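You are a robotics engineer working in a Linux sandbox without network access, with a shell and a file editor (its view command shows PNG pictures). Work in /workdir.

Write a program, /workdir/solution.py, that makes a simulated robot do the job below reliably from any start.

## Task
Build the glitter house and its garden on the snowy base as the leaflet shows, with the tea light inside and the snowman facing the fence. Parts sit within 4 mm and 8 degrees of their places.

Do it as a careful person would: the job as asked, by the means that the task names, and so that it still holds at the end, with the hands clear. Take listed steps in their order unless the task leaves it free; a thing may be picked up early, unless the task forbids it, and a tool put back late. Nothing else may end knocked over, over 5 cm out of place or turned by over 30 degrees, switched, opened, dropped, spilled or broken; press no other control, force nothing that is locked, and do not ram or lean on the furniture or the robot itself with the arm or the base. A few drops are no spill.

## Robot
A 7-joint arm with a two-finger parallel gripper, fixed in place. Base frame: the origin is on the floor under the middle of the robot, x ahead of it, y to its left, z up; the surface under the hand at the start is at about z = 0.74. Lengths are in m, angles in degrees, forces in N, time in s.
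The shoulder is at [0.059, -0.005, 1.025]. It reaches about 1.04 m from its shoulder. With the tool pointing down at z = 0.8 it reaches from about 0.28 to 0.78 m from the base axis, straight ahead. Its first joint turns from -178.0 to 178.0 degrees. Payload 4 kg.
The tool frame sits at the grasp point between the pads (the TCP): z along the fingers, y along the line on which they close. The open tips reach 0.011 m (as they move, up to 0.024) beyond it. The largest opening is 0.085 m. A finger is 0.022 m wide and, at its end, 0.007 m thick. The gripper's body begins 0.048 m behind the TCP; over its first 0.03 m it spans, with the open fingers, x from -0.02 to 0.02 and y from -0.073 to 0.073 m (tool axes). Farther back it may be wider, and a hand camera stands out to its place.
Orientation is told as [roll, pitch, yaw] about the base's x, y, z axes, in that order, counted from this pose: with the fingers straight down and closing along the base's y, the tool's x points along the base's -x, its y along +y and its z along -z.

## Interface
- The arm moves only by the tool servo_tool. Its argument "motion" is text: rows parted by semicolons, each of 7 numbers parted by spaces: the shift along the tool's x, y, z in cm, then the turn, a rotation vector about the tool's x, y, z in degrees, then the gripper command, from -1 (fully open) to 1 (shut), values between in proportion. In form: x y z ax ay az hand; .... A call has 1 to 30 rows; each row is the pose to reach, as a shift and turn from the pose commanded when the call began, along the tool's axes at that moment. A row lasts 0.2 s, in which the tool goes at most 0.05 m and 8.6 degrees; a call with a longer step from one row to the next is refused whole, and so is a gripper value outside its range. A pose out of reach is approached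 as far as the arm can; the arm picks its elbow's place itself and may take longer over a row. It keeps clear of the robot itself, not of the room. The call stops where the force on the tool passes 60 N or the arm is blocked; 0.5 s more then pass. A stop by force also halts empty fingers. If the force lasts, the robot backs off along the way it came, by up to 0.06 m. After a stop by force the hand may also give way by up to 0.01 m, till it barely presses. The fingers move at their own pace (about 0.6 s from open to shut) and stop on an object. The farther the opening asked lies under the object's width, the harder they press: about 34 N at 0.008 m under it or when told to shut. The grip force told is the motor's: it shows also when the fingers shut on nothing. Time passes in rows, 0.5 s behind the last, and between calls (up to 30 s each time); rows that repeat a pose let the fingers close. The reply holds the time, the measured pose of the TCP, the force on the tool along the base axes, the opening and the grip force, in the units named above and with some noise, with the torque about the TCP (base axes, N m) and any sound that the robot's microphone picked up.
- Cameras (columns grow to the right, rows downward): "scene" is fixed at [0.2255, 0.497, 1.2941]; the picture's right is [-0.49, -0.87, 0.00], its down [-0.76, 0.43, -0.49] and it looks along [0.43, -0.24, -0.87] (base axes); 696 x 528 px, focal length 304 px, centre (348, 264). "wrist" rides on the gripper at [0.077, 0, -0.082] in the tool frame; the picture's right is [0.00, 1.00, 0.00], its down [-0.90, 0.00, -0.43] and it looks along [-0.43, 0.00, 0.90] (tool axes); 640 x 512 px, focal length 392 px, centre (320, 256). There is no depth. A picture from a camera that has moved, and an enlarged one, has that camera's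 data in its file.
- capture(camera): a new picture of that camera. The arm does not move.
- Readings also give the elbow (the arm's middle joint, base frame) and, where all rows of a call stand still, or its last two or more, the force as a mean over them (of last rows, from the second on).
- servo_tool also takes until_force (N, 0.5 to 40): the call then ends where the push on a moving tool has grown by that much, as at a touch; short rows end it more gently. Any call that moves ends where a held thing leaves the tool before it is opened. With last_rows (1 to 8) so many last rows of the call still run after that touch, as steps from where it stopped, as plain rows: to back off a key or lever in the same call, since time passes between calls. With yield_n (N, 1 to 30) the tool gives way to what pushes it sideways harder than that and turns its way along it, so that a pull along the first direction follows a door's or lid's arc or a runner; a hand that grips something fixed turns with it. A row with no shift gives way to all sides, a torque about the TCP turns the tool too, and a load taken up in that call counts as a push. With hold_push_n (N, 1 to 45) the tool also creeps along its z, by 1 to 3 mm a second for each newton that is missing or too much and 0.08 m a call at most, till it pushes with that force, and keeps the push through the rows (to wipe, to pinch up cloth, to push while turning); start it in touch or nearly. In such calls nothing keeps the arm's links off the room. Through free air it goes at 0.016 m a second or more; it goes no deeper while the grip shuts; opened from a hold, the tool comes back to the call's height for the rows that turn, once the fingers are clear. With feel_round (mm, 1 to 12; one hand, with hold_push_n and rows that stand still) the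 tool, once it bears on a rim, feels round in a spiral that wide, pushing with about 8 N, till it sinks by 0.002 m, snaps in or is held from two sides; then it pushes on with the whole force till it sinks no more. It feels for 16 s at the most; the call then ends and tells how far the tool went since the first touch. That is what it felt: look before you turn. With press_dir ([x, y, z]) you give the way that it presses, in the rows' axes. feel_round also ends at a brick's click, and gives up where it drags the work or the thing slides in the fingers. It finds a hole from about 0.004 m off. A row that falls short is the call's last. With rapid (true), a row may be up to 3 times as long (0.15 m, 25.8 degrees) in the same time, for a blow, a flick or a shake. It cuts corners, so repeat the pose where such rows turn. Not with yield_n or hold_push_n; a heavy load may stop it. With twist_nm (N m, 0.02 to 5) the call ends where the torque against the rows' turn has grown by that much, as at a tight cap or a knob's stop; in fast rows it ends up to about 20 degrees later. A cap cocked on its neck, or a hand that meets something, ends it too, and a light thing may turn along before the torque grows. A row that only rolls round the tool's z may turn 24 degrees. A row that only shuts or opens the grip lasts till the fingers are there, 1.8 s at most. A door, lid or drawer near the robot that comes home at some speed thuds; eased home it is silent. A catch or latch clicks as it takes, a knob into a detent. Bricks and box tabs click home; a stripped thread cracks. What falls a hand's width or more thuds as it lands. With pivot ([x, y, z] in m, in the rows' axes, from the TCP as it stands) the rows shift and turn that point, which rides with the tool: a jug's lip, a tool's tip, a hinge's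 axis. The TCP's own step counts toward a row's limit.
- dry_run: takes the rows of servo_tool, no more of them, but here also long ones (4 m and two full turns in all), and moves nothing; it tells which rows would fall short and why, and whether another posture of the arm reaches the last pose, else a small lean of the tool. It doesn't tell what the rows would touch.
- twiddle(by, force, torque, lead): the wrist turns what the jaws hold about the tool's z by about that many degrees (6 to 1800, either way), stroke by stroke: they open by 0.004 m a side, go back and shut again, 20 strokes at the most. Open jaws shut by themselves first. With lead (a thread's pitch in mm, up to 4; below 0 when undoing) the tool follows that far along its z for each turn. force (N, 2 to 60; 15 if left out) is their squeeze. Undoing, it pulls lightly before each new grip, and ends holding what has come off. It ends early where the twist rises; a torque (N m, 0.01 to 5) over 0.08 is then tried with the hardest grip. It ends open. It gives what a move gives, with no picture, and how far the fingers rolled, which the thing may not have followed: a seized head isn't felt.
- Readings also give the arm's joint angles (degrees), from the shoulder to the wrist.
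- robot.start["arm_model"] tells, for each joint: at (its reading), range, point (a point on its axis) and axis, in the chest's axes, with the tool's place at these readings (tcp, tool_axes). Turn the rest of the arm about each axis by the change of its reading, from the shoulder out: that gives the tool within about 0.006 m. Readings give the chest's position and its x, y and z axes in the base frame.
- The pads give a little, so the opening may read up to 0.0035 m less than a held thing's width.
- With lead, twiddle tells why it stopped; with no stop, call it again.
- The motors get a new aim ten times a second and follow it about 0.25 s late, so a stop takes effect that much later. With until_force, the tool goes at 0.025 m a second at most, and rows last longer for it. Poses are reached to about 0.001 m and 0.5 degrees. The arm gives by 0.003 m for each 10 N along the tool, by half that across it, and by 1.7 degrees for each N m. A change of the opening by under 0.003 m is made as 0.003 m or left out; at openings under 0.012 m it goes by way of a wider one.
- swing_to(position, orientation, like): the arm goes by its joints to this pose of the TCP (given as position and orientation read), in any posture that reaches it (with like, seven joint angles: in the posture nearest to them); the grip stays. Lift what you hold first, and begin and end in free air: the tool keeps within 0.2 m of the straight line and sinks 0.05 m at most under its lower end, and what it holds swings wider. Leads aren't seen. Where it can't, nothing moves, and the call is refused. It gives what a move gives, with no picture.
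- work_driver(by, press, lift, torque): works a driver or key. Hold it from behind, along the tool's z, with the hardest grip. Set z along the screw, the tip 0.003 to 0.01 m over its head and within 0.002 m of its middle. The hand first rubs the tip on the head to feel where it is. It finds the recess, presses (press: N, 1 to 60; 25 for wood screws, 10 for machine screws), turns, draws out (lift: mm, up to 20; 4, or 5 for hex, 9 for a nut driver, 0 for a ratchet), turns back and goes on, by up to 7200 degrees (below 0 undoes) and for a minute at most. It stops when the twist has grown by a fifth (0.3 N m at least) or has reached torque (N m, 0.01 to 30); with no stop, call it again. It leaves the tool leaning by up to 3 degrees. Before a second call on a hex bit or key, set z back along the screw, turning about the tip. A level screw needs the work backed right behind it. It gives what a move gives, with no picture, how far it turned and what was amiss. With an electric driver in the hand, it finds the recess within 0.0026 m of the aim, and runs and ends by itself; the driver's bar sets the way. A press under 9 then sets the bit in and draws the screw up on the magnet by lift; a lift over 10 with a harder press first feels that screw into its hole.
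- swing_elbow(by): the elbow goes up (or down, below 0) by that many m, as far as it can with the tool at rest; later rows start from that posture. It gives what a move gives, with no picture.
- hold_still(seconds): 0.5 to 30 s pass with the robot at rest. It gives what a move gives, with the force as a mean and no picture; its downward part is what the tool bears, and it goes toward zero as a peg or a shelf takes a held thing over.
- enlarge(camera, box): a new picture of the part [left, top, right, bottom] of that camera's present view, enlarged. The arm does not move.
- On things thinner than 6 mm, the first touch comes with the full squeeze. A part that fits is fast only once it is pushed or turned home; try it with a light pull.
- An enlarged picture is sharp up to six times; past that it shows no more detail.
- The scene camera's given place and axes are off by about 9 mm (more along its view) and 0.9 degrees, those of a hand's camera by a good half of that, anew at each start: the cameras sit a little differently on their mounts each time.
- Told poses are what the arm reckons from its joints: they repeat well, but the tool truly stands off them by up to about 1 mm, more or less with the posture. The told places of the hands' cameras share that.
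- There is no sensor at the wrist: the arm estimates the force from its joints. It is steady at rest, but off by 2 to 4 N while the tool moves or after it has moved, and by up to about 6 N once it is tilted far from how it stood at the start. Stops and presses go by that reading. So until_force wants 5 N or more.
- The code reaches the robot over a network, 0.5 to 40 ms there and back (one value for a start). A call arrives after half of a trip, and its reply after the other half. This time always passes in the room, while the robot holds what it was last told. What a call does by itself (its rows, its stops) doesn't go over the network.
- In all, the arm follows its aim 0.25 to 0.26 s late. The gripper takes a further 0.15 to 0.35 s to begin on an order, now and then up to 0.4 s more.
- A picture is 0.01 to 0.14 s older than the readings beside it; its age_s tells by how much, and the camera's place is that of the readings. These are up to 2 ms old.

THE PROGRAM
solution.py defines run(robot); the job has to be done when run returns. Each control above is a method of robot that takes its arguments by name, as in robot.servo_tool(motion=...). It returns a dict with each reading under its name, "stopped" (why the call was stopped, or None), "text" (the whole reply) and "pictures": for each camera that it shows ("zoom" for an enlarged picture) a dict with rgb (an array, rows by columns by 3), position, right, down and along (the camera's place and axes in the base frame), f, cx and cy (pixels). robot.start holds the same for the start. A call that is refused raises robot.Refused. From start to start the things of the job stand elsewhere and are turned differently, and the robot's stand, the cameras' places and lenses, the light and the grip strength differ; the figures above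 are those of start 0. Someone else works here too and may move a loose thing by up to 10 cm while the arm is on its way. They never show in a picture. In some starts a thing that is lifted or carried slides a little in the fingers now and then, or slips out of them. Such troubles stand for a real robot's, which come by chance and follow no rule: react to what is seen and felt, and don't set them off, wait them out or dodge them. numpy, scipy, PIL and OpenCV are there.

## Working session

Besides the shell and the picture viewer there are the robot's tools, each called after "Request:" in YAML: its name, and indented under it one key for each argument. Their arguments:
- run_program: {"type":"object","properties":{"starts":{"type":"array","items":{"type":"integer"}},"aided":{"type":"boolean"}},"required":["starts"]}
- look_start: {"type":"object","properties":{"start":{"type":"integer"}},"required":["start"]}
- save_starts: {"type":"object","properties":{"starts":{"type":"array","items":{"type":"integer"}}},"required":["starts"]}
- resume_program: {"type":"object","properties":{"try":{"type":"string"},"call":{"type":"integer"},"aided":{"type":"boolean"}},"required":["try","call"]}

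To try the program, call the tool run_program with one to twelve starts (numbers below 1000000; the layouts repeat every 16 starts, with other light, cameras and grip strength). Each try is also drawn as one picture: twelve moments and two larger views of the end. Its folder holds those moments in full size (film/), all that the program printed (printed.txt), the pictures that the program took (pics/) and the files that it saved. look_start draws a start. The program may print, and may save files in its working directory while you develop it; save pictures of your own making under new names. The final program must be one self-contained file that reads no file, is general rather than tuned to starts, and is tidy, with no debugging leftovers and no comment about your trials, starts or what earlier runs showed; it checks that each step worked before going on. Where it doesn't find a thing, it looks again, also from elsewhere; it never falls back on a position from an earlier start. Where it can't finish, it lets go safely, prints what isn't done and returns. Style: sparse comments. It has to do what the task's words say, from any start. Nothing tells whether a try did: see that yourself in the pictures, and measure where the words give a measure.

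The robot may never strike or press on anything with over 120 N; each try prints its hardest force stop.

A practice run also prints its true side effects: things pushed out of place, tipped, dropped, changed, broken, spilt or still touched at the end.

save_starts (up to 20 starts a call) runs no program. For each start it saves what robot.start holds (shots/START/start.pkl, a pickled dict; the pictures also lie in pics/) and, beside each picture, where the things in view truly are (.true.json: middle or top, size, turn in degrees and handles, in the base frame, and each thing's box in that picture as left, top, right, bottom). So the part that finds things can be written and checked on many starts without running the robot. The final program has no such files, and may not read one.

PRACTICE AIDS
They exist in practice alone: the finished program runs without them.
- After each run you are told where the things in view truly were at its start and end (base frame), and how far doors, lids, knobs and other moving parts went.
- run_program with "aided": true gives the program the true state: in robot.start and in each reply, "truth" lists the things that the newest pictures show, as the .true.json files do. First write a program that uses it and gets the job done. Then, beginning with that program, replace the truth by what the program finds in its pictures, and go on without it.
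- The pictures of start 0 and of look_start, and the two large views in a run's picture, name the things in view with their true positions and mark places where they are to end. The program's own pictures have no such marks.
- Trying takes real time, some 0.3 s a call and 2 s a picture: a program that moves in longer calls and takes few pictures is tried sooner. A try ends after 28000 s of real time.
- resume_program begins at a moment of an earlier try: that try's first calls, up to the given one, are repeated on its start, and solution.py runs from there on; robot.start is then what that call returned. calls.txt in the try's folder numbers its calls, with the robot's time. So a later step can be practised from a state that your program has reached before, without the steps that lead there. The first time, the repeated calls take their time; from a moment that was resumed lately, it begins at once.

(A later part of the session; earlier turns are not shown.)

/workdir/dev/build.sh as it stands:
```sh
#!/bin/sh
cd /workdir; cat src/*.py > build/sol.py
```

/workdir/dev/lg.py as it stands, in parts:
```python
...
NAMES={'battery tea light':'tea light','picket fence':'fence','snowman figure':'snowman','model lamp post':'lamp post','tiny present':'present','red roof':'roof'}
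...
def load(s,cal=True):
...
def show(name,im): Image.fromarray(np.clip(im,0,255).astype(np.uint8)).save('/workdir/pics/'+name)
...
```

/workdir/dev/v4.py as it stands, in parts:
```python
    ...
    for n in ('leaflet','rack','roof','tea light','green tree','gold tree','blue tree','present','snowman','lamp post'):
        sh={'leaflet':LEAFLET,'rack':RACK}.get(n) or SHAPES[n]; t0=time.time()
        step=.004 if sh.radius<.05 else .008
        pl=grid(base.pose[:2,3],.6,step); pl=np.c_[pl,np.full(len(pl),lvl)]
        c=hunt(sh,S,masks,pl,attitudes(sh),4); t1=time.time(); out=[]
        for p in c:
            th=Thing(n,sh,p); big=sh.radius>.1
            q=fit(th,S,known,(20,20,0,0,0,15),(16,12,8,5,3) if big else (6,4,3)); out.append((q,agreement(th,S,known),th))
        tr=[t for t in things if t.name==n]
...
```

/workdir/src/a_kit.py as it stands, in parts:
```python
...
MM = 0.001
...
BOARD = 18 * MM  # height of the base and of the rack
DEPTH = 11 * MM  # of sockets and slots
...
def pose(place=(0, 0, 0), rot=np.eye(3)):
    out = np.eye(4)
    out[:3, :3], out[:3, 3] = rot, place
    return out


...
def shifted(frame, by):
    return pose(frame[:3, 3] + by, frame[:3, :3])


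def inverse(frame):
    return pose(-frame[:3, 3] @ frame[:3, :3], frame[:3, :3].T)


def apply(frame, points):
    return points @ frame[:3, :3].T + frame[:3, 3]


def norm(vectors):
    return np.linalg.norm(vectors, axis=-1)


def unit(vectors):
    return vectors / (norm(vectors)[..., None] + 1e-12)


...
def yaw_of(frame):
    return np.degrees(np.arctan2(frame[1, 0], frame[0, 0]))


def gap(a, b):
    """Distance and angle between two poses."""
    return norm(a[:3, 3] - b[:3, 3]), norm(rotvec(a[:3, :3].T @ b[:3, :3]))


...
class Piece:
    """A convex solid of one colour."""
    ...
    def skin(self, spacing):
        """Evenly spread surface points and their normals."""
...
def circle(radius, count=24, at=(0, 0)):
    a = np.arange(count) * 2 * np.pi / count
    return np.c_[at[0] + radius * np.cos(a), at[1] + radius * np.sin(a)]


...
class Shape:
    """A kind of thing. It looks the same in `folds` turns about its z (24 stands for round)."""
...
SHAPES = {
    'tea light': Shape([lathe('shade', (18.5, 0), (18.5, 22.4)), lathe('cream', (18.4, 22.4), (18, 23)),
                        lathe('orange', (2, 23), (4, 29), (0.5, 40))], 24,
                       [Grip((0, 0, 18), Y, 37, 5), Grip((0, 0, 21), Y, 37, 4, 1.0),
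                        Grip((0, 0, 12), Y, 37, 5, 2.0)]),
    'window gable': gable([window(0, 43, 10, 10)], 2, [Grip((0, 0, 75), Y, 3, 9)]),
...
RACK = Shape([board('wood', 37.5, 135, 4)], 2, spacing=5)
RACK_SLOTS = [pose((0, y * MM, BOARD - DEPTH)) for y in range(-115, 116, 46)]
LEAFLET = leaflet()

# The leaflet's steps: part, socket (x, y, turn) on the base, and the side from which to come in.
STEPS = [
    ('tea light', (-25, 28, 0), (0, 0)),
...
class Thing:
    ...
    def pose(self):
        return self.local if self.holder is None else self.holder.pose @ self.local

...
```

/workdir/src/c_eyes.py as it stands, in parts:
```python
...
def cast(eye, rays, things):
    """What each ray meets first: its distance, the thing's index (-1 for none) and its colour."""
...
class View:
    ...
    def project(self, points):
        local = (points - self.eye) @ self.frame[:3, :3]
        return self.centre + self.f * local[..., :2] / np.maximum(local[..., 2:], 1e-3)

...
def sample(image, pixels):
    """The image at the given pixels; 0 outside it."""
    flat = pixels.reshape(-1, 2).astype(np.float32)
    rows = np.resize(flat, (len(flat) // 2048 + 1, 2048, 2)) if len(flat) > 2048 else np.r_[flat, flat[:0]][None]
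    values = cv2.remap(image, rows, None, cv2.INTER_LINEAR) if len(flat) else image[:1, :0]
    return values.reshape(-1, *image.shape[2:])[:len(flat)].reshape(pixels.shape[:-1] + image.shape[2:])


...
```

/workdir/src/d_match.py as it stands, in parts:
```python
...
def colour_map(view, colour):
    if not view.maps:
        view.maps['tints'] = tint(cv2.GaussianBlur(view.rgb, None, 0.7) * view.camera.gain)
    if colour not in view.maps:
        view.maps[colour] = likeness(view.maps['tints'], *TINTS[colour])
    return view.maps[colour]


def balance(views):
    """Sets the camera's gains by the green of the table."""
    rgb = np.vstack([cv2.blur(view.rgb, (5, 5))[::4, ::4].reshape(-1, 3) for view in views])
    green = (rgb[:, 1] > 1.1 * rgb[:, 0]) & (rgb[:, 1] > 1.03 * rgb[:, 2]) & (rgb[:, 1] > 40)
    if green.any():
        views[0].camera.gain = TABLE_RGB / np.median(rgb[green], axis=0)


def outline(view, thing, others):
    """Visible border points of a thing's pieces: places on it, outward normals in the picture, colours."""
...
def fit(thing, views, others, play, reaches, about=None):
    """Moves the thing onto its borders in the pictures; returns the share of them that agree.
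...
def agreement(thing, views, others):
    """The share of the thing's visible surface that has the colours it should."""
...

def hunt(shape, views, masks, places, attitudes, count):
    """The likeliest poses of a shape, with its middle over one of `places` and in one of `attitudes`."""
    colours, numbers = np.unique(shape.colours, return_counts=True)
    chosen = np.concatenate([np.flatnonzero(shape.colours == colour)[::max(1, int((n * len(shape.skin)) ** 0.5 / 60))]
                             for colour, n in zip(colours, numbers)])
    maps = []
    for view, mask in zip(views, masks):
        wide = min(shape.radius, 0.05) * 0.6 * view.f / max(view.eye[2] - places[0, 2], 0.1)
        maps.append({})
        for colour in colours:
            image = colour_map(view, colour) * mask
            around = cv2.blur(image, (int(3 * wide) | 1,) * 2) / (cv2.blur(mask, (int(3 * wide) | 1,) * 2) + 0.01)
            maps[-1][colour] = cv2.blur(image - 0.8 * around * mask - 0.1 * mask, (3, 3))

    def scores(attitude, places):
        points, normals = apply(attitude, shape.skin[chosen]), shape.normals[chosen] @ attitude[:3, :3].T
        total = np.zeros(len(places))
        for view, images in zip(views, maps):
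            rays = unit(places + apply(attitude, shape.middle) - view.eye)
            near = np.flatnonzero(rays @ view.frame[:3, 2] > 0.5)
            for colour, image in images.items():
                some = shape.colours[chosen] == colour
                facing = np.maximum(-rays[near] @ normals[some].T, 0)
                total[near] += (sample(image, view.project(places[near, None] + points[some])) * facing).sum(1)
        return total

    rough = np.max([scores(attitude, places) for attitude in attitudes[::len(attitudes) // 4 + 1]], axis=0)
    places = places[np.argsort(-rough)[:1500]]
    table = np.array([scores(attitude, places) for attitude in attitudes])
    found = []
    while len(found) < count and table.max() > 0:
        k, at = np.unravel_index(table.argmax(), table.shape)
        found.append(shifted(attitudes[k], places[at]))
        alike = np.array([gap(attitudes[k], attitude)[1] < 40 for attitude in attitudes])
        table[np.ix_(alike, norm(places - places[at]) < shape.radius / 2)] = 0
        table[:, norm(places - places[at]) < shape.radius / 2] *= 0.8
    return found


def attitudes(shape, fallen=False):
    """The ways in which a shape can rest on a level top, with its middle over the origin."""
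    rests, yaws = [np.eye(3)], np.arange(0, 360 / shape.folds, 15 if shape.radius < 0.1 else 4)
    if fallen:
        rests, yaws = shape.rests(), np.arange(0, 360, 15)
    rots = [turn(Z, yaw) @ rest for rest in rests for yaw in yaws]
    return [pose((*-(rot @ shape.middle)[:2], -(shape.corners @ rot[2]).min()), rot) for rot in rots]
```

View /workdir/pics/a.png

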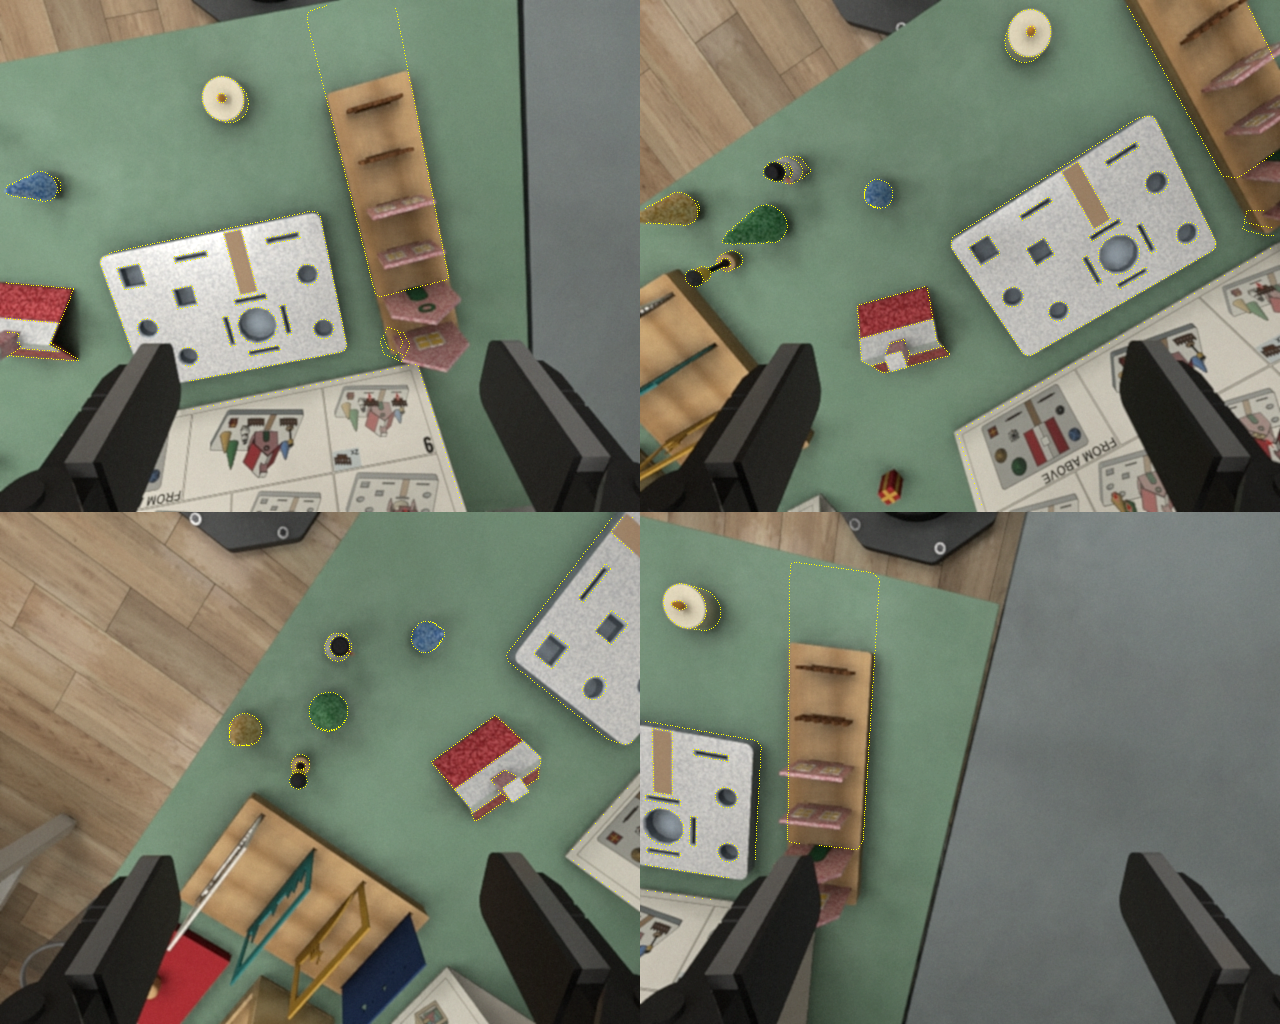

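```bash
cd /workdir; python3 - <<'E'
p='/workdir/src/a_kit.py'; s=open(p).read()
s=s.replace("""RACK_SLOTS = [pose((0, y * MM, BOARD - DEPTH)) for y in range(-115, 116, 46)]
""","""RACK_SLOTS = [pose((0, y * MM, BOARD - DEPTH)) for y in range(-115, 116, 46)]
RACKED = ['fence', 'fence', 'low wall', 'low wall', 'door gable', 'window gable']
FULL_RACK = Shape(RACK.pieces + [Piece(piece.colour, apply(slot, piece.corners) / MM)
                                 for name, slot in zip(RACKED, RACK_SLOTS) for piece in SHAPES[name].pieces], spacing=5)
""")
open(p,'w').write(s)
p='/workdir/src/d_match.py'; s=open(p).read()
a=s.index("def hunt("); b=s.index("def attitudes(")
s=s[:a]+'''def hunt(shape, views, masks, places, attitudes, count):
    """The likeliest poses of a shape, with its middle over one of `places` and in one of `attitudes`."""
    colours, numbers = np.unique(shape.colours, return_counts=True)
    chosen = [np.flatnonzero(shape.colours == colour)[::max(1, int((n * len(shape.skin)) ** 0.5 / 70))]
              for colour, n in zip(colours, numbers)]
    maps = []
    for view, mask in zip(views, masks):
        wide = (int(1.8 * min(shape.radius, 0.05) * view.f / max(view.eye[2] - places[0, 2], 0.1)) | 1,) * 2
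        images = [colour_map(view, colour) * mask for colour in colours]
        standing_out = [image - mask * 0.8 * cv2.blur(image, wide) / (cv2.blur(mask, wide) + 0.01) for image in images]
        maps.append([cv2.blur(np.dstack([image, mask]), (3, 3)) for image in standing_out])

    def scores(attitude, places, thin=1):
        total = np.zeros((len(places), 2))
        for view, images in zip(views, maps):
            middles = places + apply(attitude, shape.middle)
            near = np.flatnonzero((abs(view.project(middles) - view.centre) < view.centre + 3e3 * shape.radius).all(1))
            rays = unit(middles[near] - view.eye) @ attitude[:3, :3]
            for some, image in zip(chosen, images):
                facing = np.maximum(-rays @ shape.normals[some[::thin]].T, 0)
                pixels = view.project(places[near, None] + apply(attitude, shape.skin[some[::thin]]))
                total[near] += thin * np.einsum('pk,pkc->pc', facing, sample(image, pixels))
        return total[:, 0] / (total[:, 1] + 15)

    rough = np.max([scores(attitude, places, 3) for attitude in attitudes[::len(attitudes) // 3 + 1]], axis=0)
    places = places[np.argsort(-rough)[:1200 if shape.radius > 0.1 else 500]]
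    table = np.array([scores(attitude, places) for attitude in attitudes])
    found = []
    while len(found) < count and table.max() > 0.03:
        k, at = np.unravel_index(table.argmax(), table.shape)
        found.append(shifted(attitudes[k], places[at]))
        alike = np.array([gap(attitudes[k], attitude)[1] < 40 for attitude in attitudes])
        close = norm(places - places[at]) < min(shape.radius / 2, 0.03)
        table[np.ix_(alike, close)] = 0
        table[:, close] *= 0.8
    return found


'''+s[b:]
open(p,'w').write(s)
p='/workdir/dev/v4.py'; s=open(p).read()
s=s.replace("'rack':RACK","'rack':FULL_RACK").replace("pl=np.c_[pl,np.full(len(pl),lvl)]","pl=np.c_[pl,np.full(len(pl),lvl)]; pl=pl[(abs(apply(inverse(known[1].pose),pl)[:,1]+.2)<.25)] if len(known)>1 else pl").replace("(20,20,0,0,0,15),(16,12,8,5,3) if big else (6,4,3))","(20,20,0,0,0,15*(sh.folds<24)),(16,12,8,5,3) if big else (6,4,3))").replace("attitudes(sh),4)","attitudes(sh),3)")
open(p,'w').write(s)
E
dev/build.sh; cd dev; python3 v4.py 3 5 9 10
```

```text
leaflet     0.03 0.33 220.6  -11 | 0.10 0.33 206.8  -12 | 0.03 0.33 171.5  -12 5.3 0.6
rack        0.82 0.91   0.9   -0 | 0.56 0.87  45.2   -0 | 0.48 0.76  46.8   -0 8.0 2.3
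roof        0.05 0.38  44.9  -44 | 0.14 0.61 509.6  -80 | 0.04 0.35  44.5  150 0.7 0.4
tea light   0.91 0.97   1.4   79 | 0.09 0.54  16.4   79 | 0.04 0.47  18.2   79 0.7 0.4
green tree  0.97 0.87   1.5 -111 | 0.09 0.51  18.1 -111 | 0.09 0.47  16.7 -111 0.5 0.3
gold tree   0.97 0.87   1.5 -110 | 0.29 0.39  81.6 -110 | 0.14 0.39 153.3 -110 0.4 0.2
blue tree   0.94 0.88   1.4 -165 | 0.54 0.85   3.0 -165 | 0.10 0.50  11.5 -165 0.4 0.4
present     0.21 0.72 221.0  164 | 0.22 0.70 232.4  161 | 0.21 0.71 223.0  163 0.6 0.4
snowman     0.67 0.79   1.4 -150 | 0.79 0.81   1.3    0 | 0.77 0.81   1.3  -91 2.0 0.4
lamp post   0.97 0.60   1.3   88 | 0.12 0.28 332.5   88 | 0.24 0.51  68.0   88 0.5 0.3
leaflet     0.11 0.60  78.1  174 | 0.03 0.31 227.1  -26 | 0.06 0.31 215.3  -14 5.7 0.5
rack        0.34 0.42 230.2 -180 | 0.05 0.62 829.2 -136 | 0.06 0.75 817.9 -144 7.7 1.2
roof        0.07 0.30  88.8   15 | 0.17 0.29 242.2   11 | 0.04 0.28 177.7   -7 0.8 0.7
tea light   0.05 0.60 241.0 -130 | 0.07 0.62 249.2 -130 | 0.10 0.56 230.0 -130 0.6 0.4
green tree  0.31 0.05 356.0  -63 | 0.44 0.17 545.1  -63 | 0.00 0.09 457.1  -63 0.4 0.2
gold tree   0.40 0.16 381.1  -31 | 0.12 0.09 347.3  -31 | 0.14 0.10 320.5  -31 0.4 0.4
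blue tree   0.83 0.52 251.4 -170 | 0.26 0.23 250.2 -170 | 0.00 0.50 270.2 -170 0.4 0.2
present     0.31 0.28 459.0  -46 | 0.75 0.38 465.9  -29 | 0.42 0.31 541.9   20 0.5 0.3
snowman     0.23 0.74 370.4   96 | 0.23 0.76 352.0 -163 | 0.24 0.75 379.8   98 1.9 0.5
lamp post   0.25 0.14 229.8  -98 | 0.00 0.54 382.0  -98 | 0.11 0.12 224.1  -98 0.4 0.3
leaflet     0.02 0.28 188.1  -19 | 0.01 0.29 213.1  -18 | 0.02 0.28 168.8  -15 4.7 0.6
rack        0.86 0.92   1.4    0 | 0.56 0.86  45.1    0 | 0.41 0.82  89.7 -178 6.8 2.1
roof        0.26 0.38 654.2  121 | 0.08 0.40 600.0  170 | 0.07 0.39 721.9  170 0.6 0.3
tea light   0.05 0.57 476.7    1 | 0.08 0.58 469.2    1 | 0.06 0.64 486.2    1 0.5 0.2
green tree  0.15 0.02 972.3   41 | 0.02 0.03 180.8   41 0.4 0.2
gold tree   0.98 0.88   1.4 -115 | 0.17 0.71   6.3 -115 | 0.29 0.35 258.5 -115 0.4 0.4
blue tree   0.05 0.05 340.6   36 | 0.04 0.03 338.9   36 0.4 0.1
present     0.85 0.58   1.3   -0 | 0.47 0.42   3.4  -69 | 0.38 0.35   5.2  -34 0.6 0.2
snowman     0.46 0.63 509.8  -50 | 0.15 0.71 572.2 -144 | 0.13 0.71 571.3 -143 1.8 0.3
lamp post   0.23 0.39 306.6 -170 | 0.08 0.37 332.6 -170 | 0.11 0.27 375.2 -170 0.4 0.2
leaflet     0.05 0.29 202.9  -14 | 0.07 0.28 223.2  -13 | 0.04 0.28 234.3  -24 4.5 0.5
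rack        0.85 0.92   1.8   -0 | 0.43 0.77  14.1   -0 | 0.52 0.84  47.1   -0 6.6 1.5
roof        0.11 0.35 753.9   10 | 0.09 0.36 725.7   11 | 0.07 0.37 698.9   11 0.6 0.2
tea light   0.08 0.62 576.7  121 | 0.02 0.50 628.0  121 | 0.05 0.56 582.0  121 0.5 0.1
green tree  0.05 0.37  19.4  168 | 0.04 0.04 198.8  168 | 0.00 0.02 241.4  168 0.4 0.4
gold tree   0.10 0.20 300.9  136 | 0.34 0.38 408.5  136 | 0.11 0.41 383.8  136 0.3 0.3
blue tree   0.96 0.89   1.1 -150 | 0.10 0.44  14.0 -150 | 0.11 0.38  16.7 -150 0.3 0.5
present     0.85 0.56   0.8  180 | 0.84 0.56   0.8   90 | 0.20 0.42 328.9  100 0.5 0.2
snowman     0.74 0.80   1.7 -180 | 0.59 0.78   1.7  125 | 0.66 0.79   1.7   82 1.6 0.5
lamp post   0.98 0.60   0.4   47 | 0.11 0.44 327.2   47 | 0.11 0.45 453.0   47 0.3 0.3
```

```bash
cd /workdir; sed -i 's|return total\[:, 0\] / (total\[:, 1\] + 15)|return total[:, 0] / (total[:, 1] + 12 + (shape.radius / 0.03) ** 3)|' src/d_match.py; dev/build.sh; cat > dev/v5.py <<'E'
from v4 import *
rows=[]
for s in map(int,sys.argv[1:]):
    V,tags,things,T=load(s); balance(V[:9]); tiles=[]
    for v,tag in list(zip(V,tags))[9:]:
        n=NAMES.get(tag,tag); th=[t for t in things if t.name==n][0]; p0=th.pose
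        q=fit(th,[v],things,(5,5,0,0,0,8*(th.shape.folds<24)),(5,3,2,1.5,1.5)); a=agreement(th,[v],things)
        print(f'{n:12s} q {q:.2f} a {a:.2f}',(th.pose[:3,3]-p0[:3,3])*1000,round(yaw_of(inverse(p0)@th.pose),1))
        c=v.project(th.middle).round().astype(int); h=int(np.clip(th.shape.radius*v.f/norm(th.middle-v.eye)*1.05,60,130)); sc=384/(2*h)
        M=np.array([[sc,0,192-(c[0]+.5)*sc+.5*sc],[0,sc,192-(c[1]+.5)*sc+.5*sc]])
        im=cv2.warpAffine(np.clip(v.rgb*1.5,0,255).astype(np.uint8),M,(384,384),flags=cv2.INTER_CUBIC)
        p,nn,col=outline(v,th,things)
        for u in v.project(apply(th.pose,p))[::2]: cv2.circle(im,tuple((M@[*u,1]).round().astype(int).tolist()),1,(0,255,255),-1)
        tiles.append(im)
    tiles.append(tiles[0]*0)
show('a.png',np.vstack([np.hstack(tiles[k:k+4]) for k in (0,4,8)]))
E
cd dev; python3 v5.py 3 9 10 5
```

```text
fence        q 0.77 a 0.75 [-1.  -0.3  0. ] 0.1
low wall     q 0.99 a 0.64 [ 0.5 -0.7  0. ] -0.3
door gable   q 0.75 a 0.61 [-1.2 -2.5  0. ] -0.3
tea light    q 0.95 a 0.94 [ 0.2 -1.1  0. ] -0.0
green tree   q 0.97 a 0.87 [-0.8 -0.9  0. ] 0.0
gold tree    q 1.00 a 0.84 [-0.4 -1.2  0. ] -0.0
blue tree    q 1.00 a 0.91 [ 0.1 -1.1  0. ] -0.0
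snowman      q 0.80 a 0.81 [ 0.8 -0.6  0. ] 0.7
lamp post    q 0.98 a 0.73 [-0.1 -1.2  0. ] 0.0
present      q 0.87 a 0.68 [ 0.6 -1.6  0. ] 0.2
roof         q 0.99 a 0.91 [-0.  -1.2  0. ] -0.1
fence        q 0.77 a 0.80 [-0.8 -1.4  0. ] 0.6
low wall     q 0.99 a 0.72 [ 0.  -0.6  0. ] 0.3
door gable   q 0.76 a 0.61 [-2.1 -1.2  0. ] 0.4
tea light    q 0.98 a 0.96 [-0.1 -0.8  0. ] -0.0
green tree   q 0.98 a 0.90 [ 0.1 -0.8  0. ] -0.0
gold tree    q 1.00 a 0.89 [-0.8 -0.6  0. ] -0.0
blue tree    q 1.00 a 0.89 [-0.1 -0.7  0. ] 0.0
snowman      q 0.74 a 0.81 [-0.4 -1.3  0. ] -0.1
lamp post    q 0.97 a 0.76 [-0.1 -0.5  0. ] 0.0
present      q 0.94 a 0.68 [-0.4 -0.9 -0. ] 0.1
roof         q 0.95 a 0.92 [-0.5 -1.2  0. ] -0.3
fence        q 0.71 a 0.77 [-0.4  0.4  0. ] 0.1
low wall     q 1.00 a 0.64 [0.5 0.9 0. ] -0.4
door gable   q 0.79 a 0.62 [-1.1 -0.8  0. ] -0.2
tea light    q 0.96 a 0.95 [0.2 0.3 0. ] -0.0
green tree   q 1.00 a 0.88 [0.4 1.  0. ] 0.0
gold tree    q 1.00 a 0.88 [0.9 0.5 0. ] -0.0
blue tree    q 1.00 a 0.90 [0.7 1.  0. ] -0.0
snowman      q 0.81 a 0.84 [1.7 0.9 0. ] 1.8
lamp post    q 0.98 a 0.75 [0.4 0.2 0. ] -0.0
present      q 0.93 a 0.70 [0.6 0.4 0. ] -0.5
roof         q 0.97 a 0.90 [-0.   0.2  0. ] -0.2
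fence        q 0.71 a 0.79 [-0.6  0.5  0. ] 0.9
low wall     q 0.99 a 0.60 [-0.8  0.6  0. ] 0.2
door gable   q 0.87 a 0.65 [-1.8 -0.7  0. ] 0.2
tea light    q 0.99 a 0.96 [-0.6  1.   0. ] -0.0
green tree   q 0.98 a 0.80 [-0.3  1.3  0. ] 0.0
gold tree    q 1.00 a 0.82 [-0.8  0.3  0. ] 0.0
blue tree    q 0.99 a 0.86 [-0.6  0.3  0. ] 0.0
snowman      q 0.87 a 0.79 [0.9 0.7 0. ] 1.0
lamp post    q 0.98 a 0.77 [-0.4  0.8  0. ] -0.0
present      q 0.97 a 0.77 [-0.3  0.7  0. ] -0.1
roof         q 0.99 a 0.92 [-0.5  0.9  0. ] -0.4
```

View /workdir/pics/a.png

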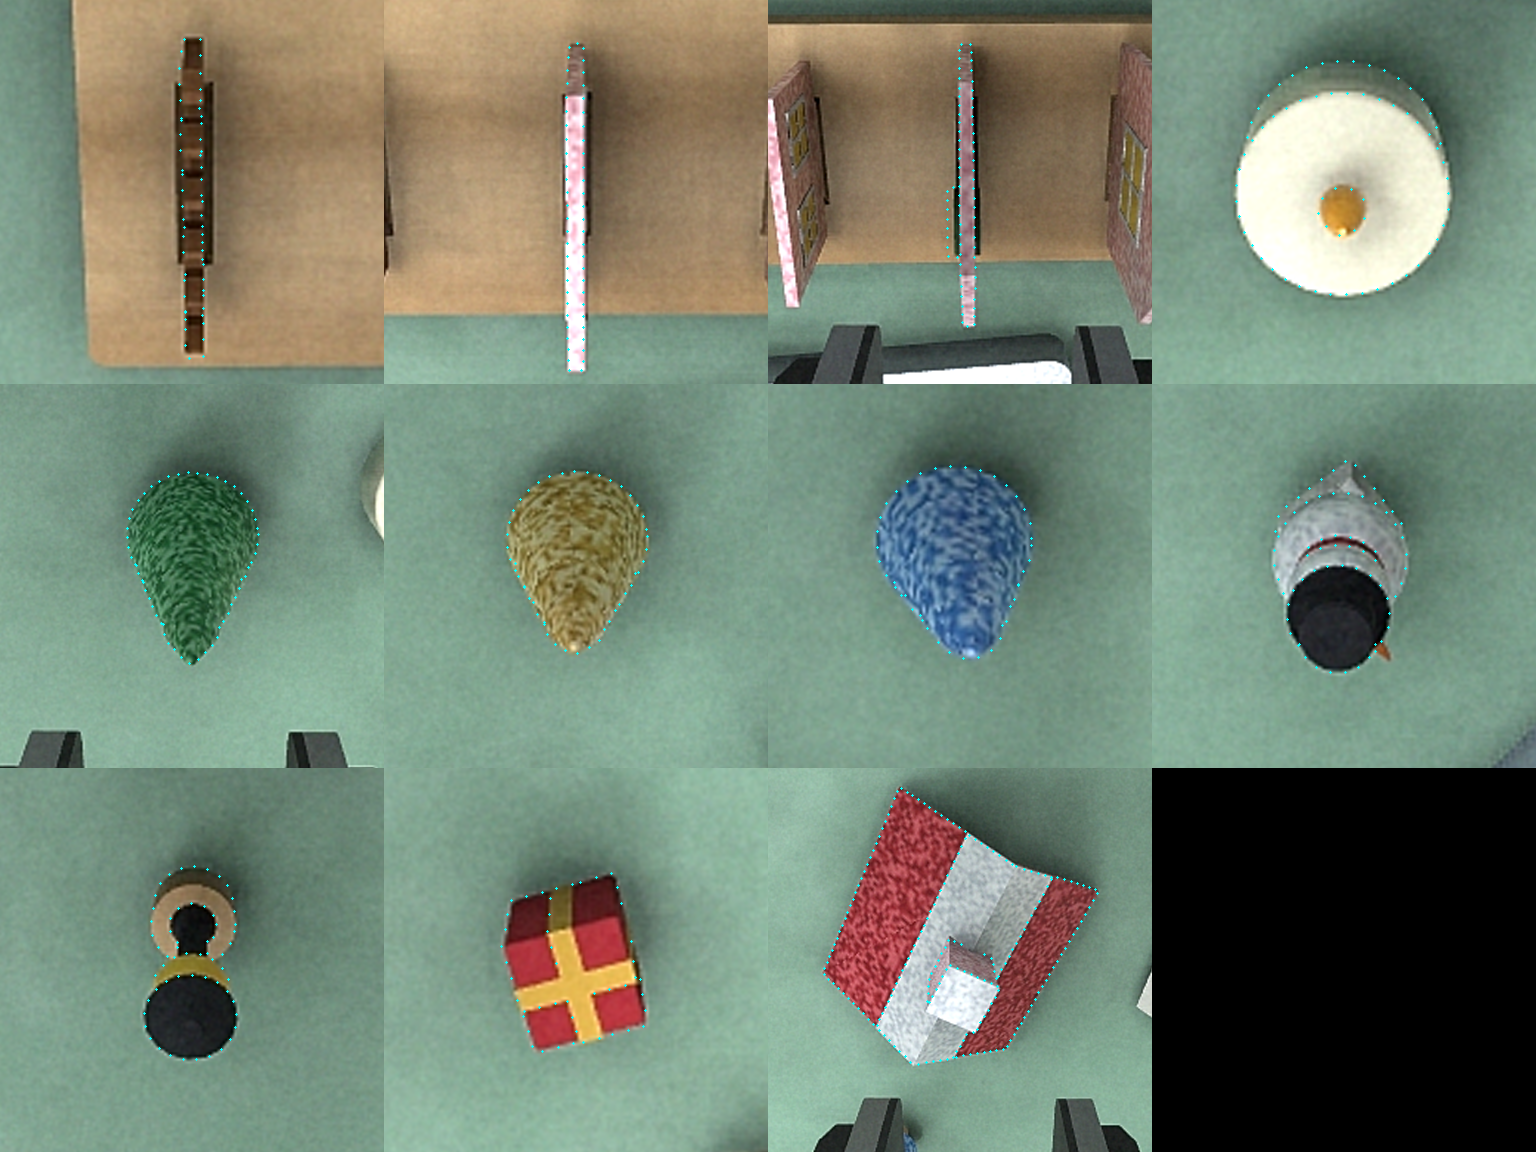

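```bash
cd /workdir/dev; cat > v6.py <<'E'
from v4 import *
best={}
for s in (3,5,9,10):
    V,tags,things,T=load(s)
    for th in things:
        if th.name in('door gable','window gable','low wall','fence'):
            for v in V:
                r=unit(v.eye-th.middle); c=r@th.pose[:3,1]; u=v.project(th.middle)
                if (abs(u-v.centre)<v.centre-30).all() and sample(v.free,u[None])[0]>.9:
                    k=(th.name,c>0); sc=abs(c)/norm(v.eye-th.middle)
                    d=cast(v.eye,v.rays(v.project(apply(th.pose,np.array([[0,0,.03],[0,0,th.shape.height*.6]])))),things)[1]
                    if all(things[i] is th for i in d) and sc>best.get(k,(0,))[0]: best[k]=(sc,v,th)
tiles=[]
for k in sorted(best):
    sc,v,th=best[k]; xs,zs=np.meshgrid(np.arange(-40,40,.25),np.arange(95,0,-.25)); y=1.5 if k[1] else -1.5
    im=sample(v.rgb,v.project(apply(th.pose,np.dstack([xs,zs*0+y,zs])*MM)))*1.7
    for z in range(0,95,10): im[379-z*4,::4]=(0,255,255)
    for x in range(0,80,10): im[::4,x*4]=(0,255,255)
    tiles.append(im); print(k,round(sc,1))
while len(tiles)<8: tiles.append(tiles[0]*0)
show('a.png',np.vstack([np.hstack(tiles[:4]),np.hstack(tiles[4:])]))
E
python3 v6.py
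```

```text
('door gable', np.False_) 2.1
('fence', np.False_) 1.0
('fence', np.True_) 1.0
('low wall', np.False_) 2.2
('low wall', np.True_) 1.8
('window gable', np.False_) 2.5
```

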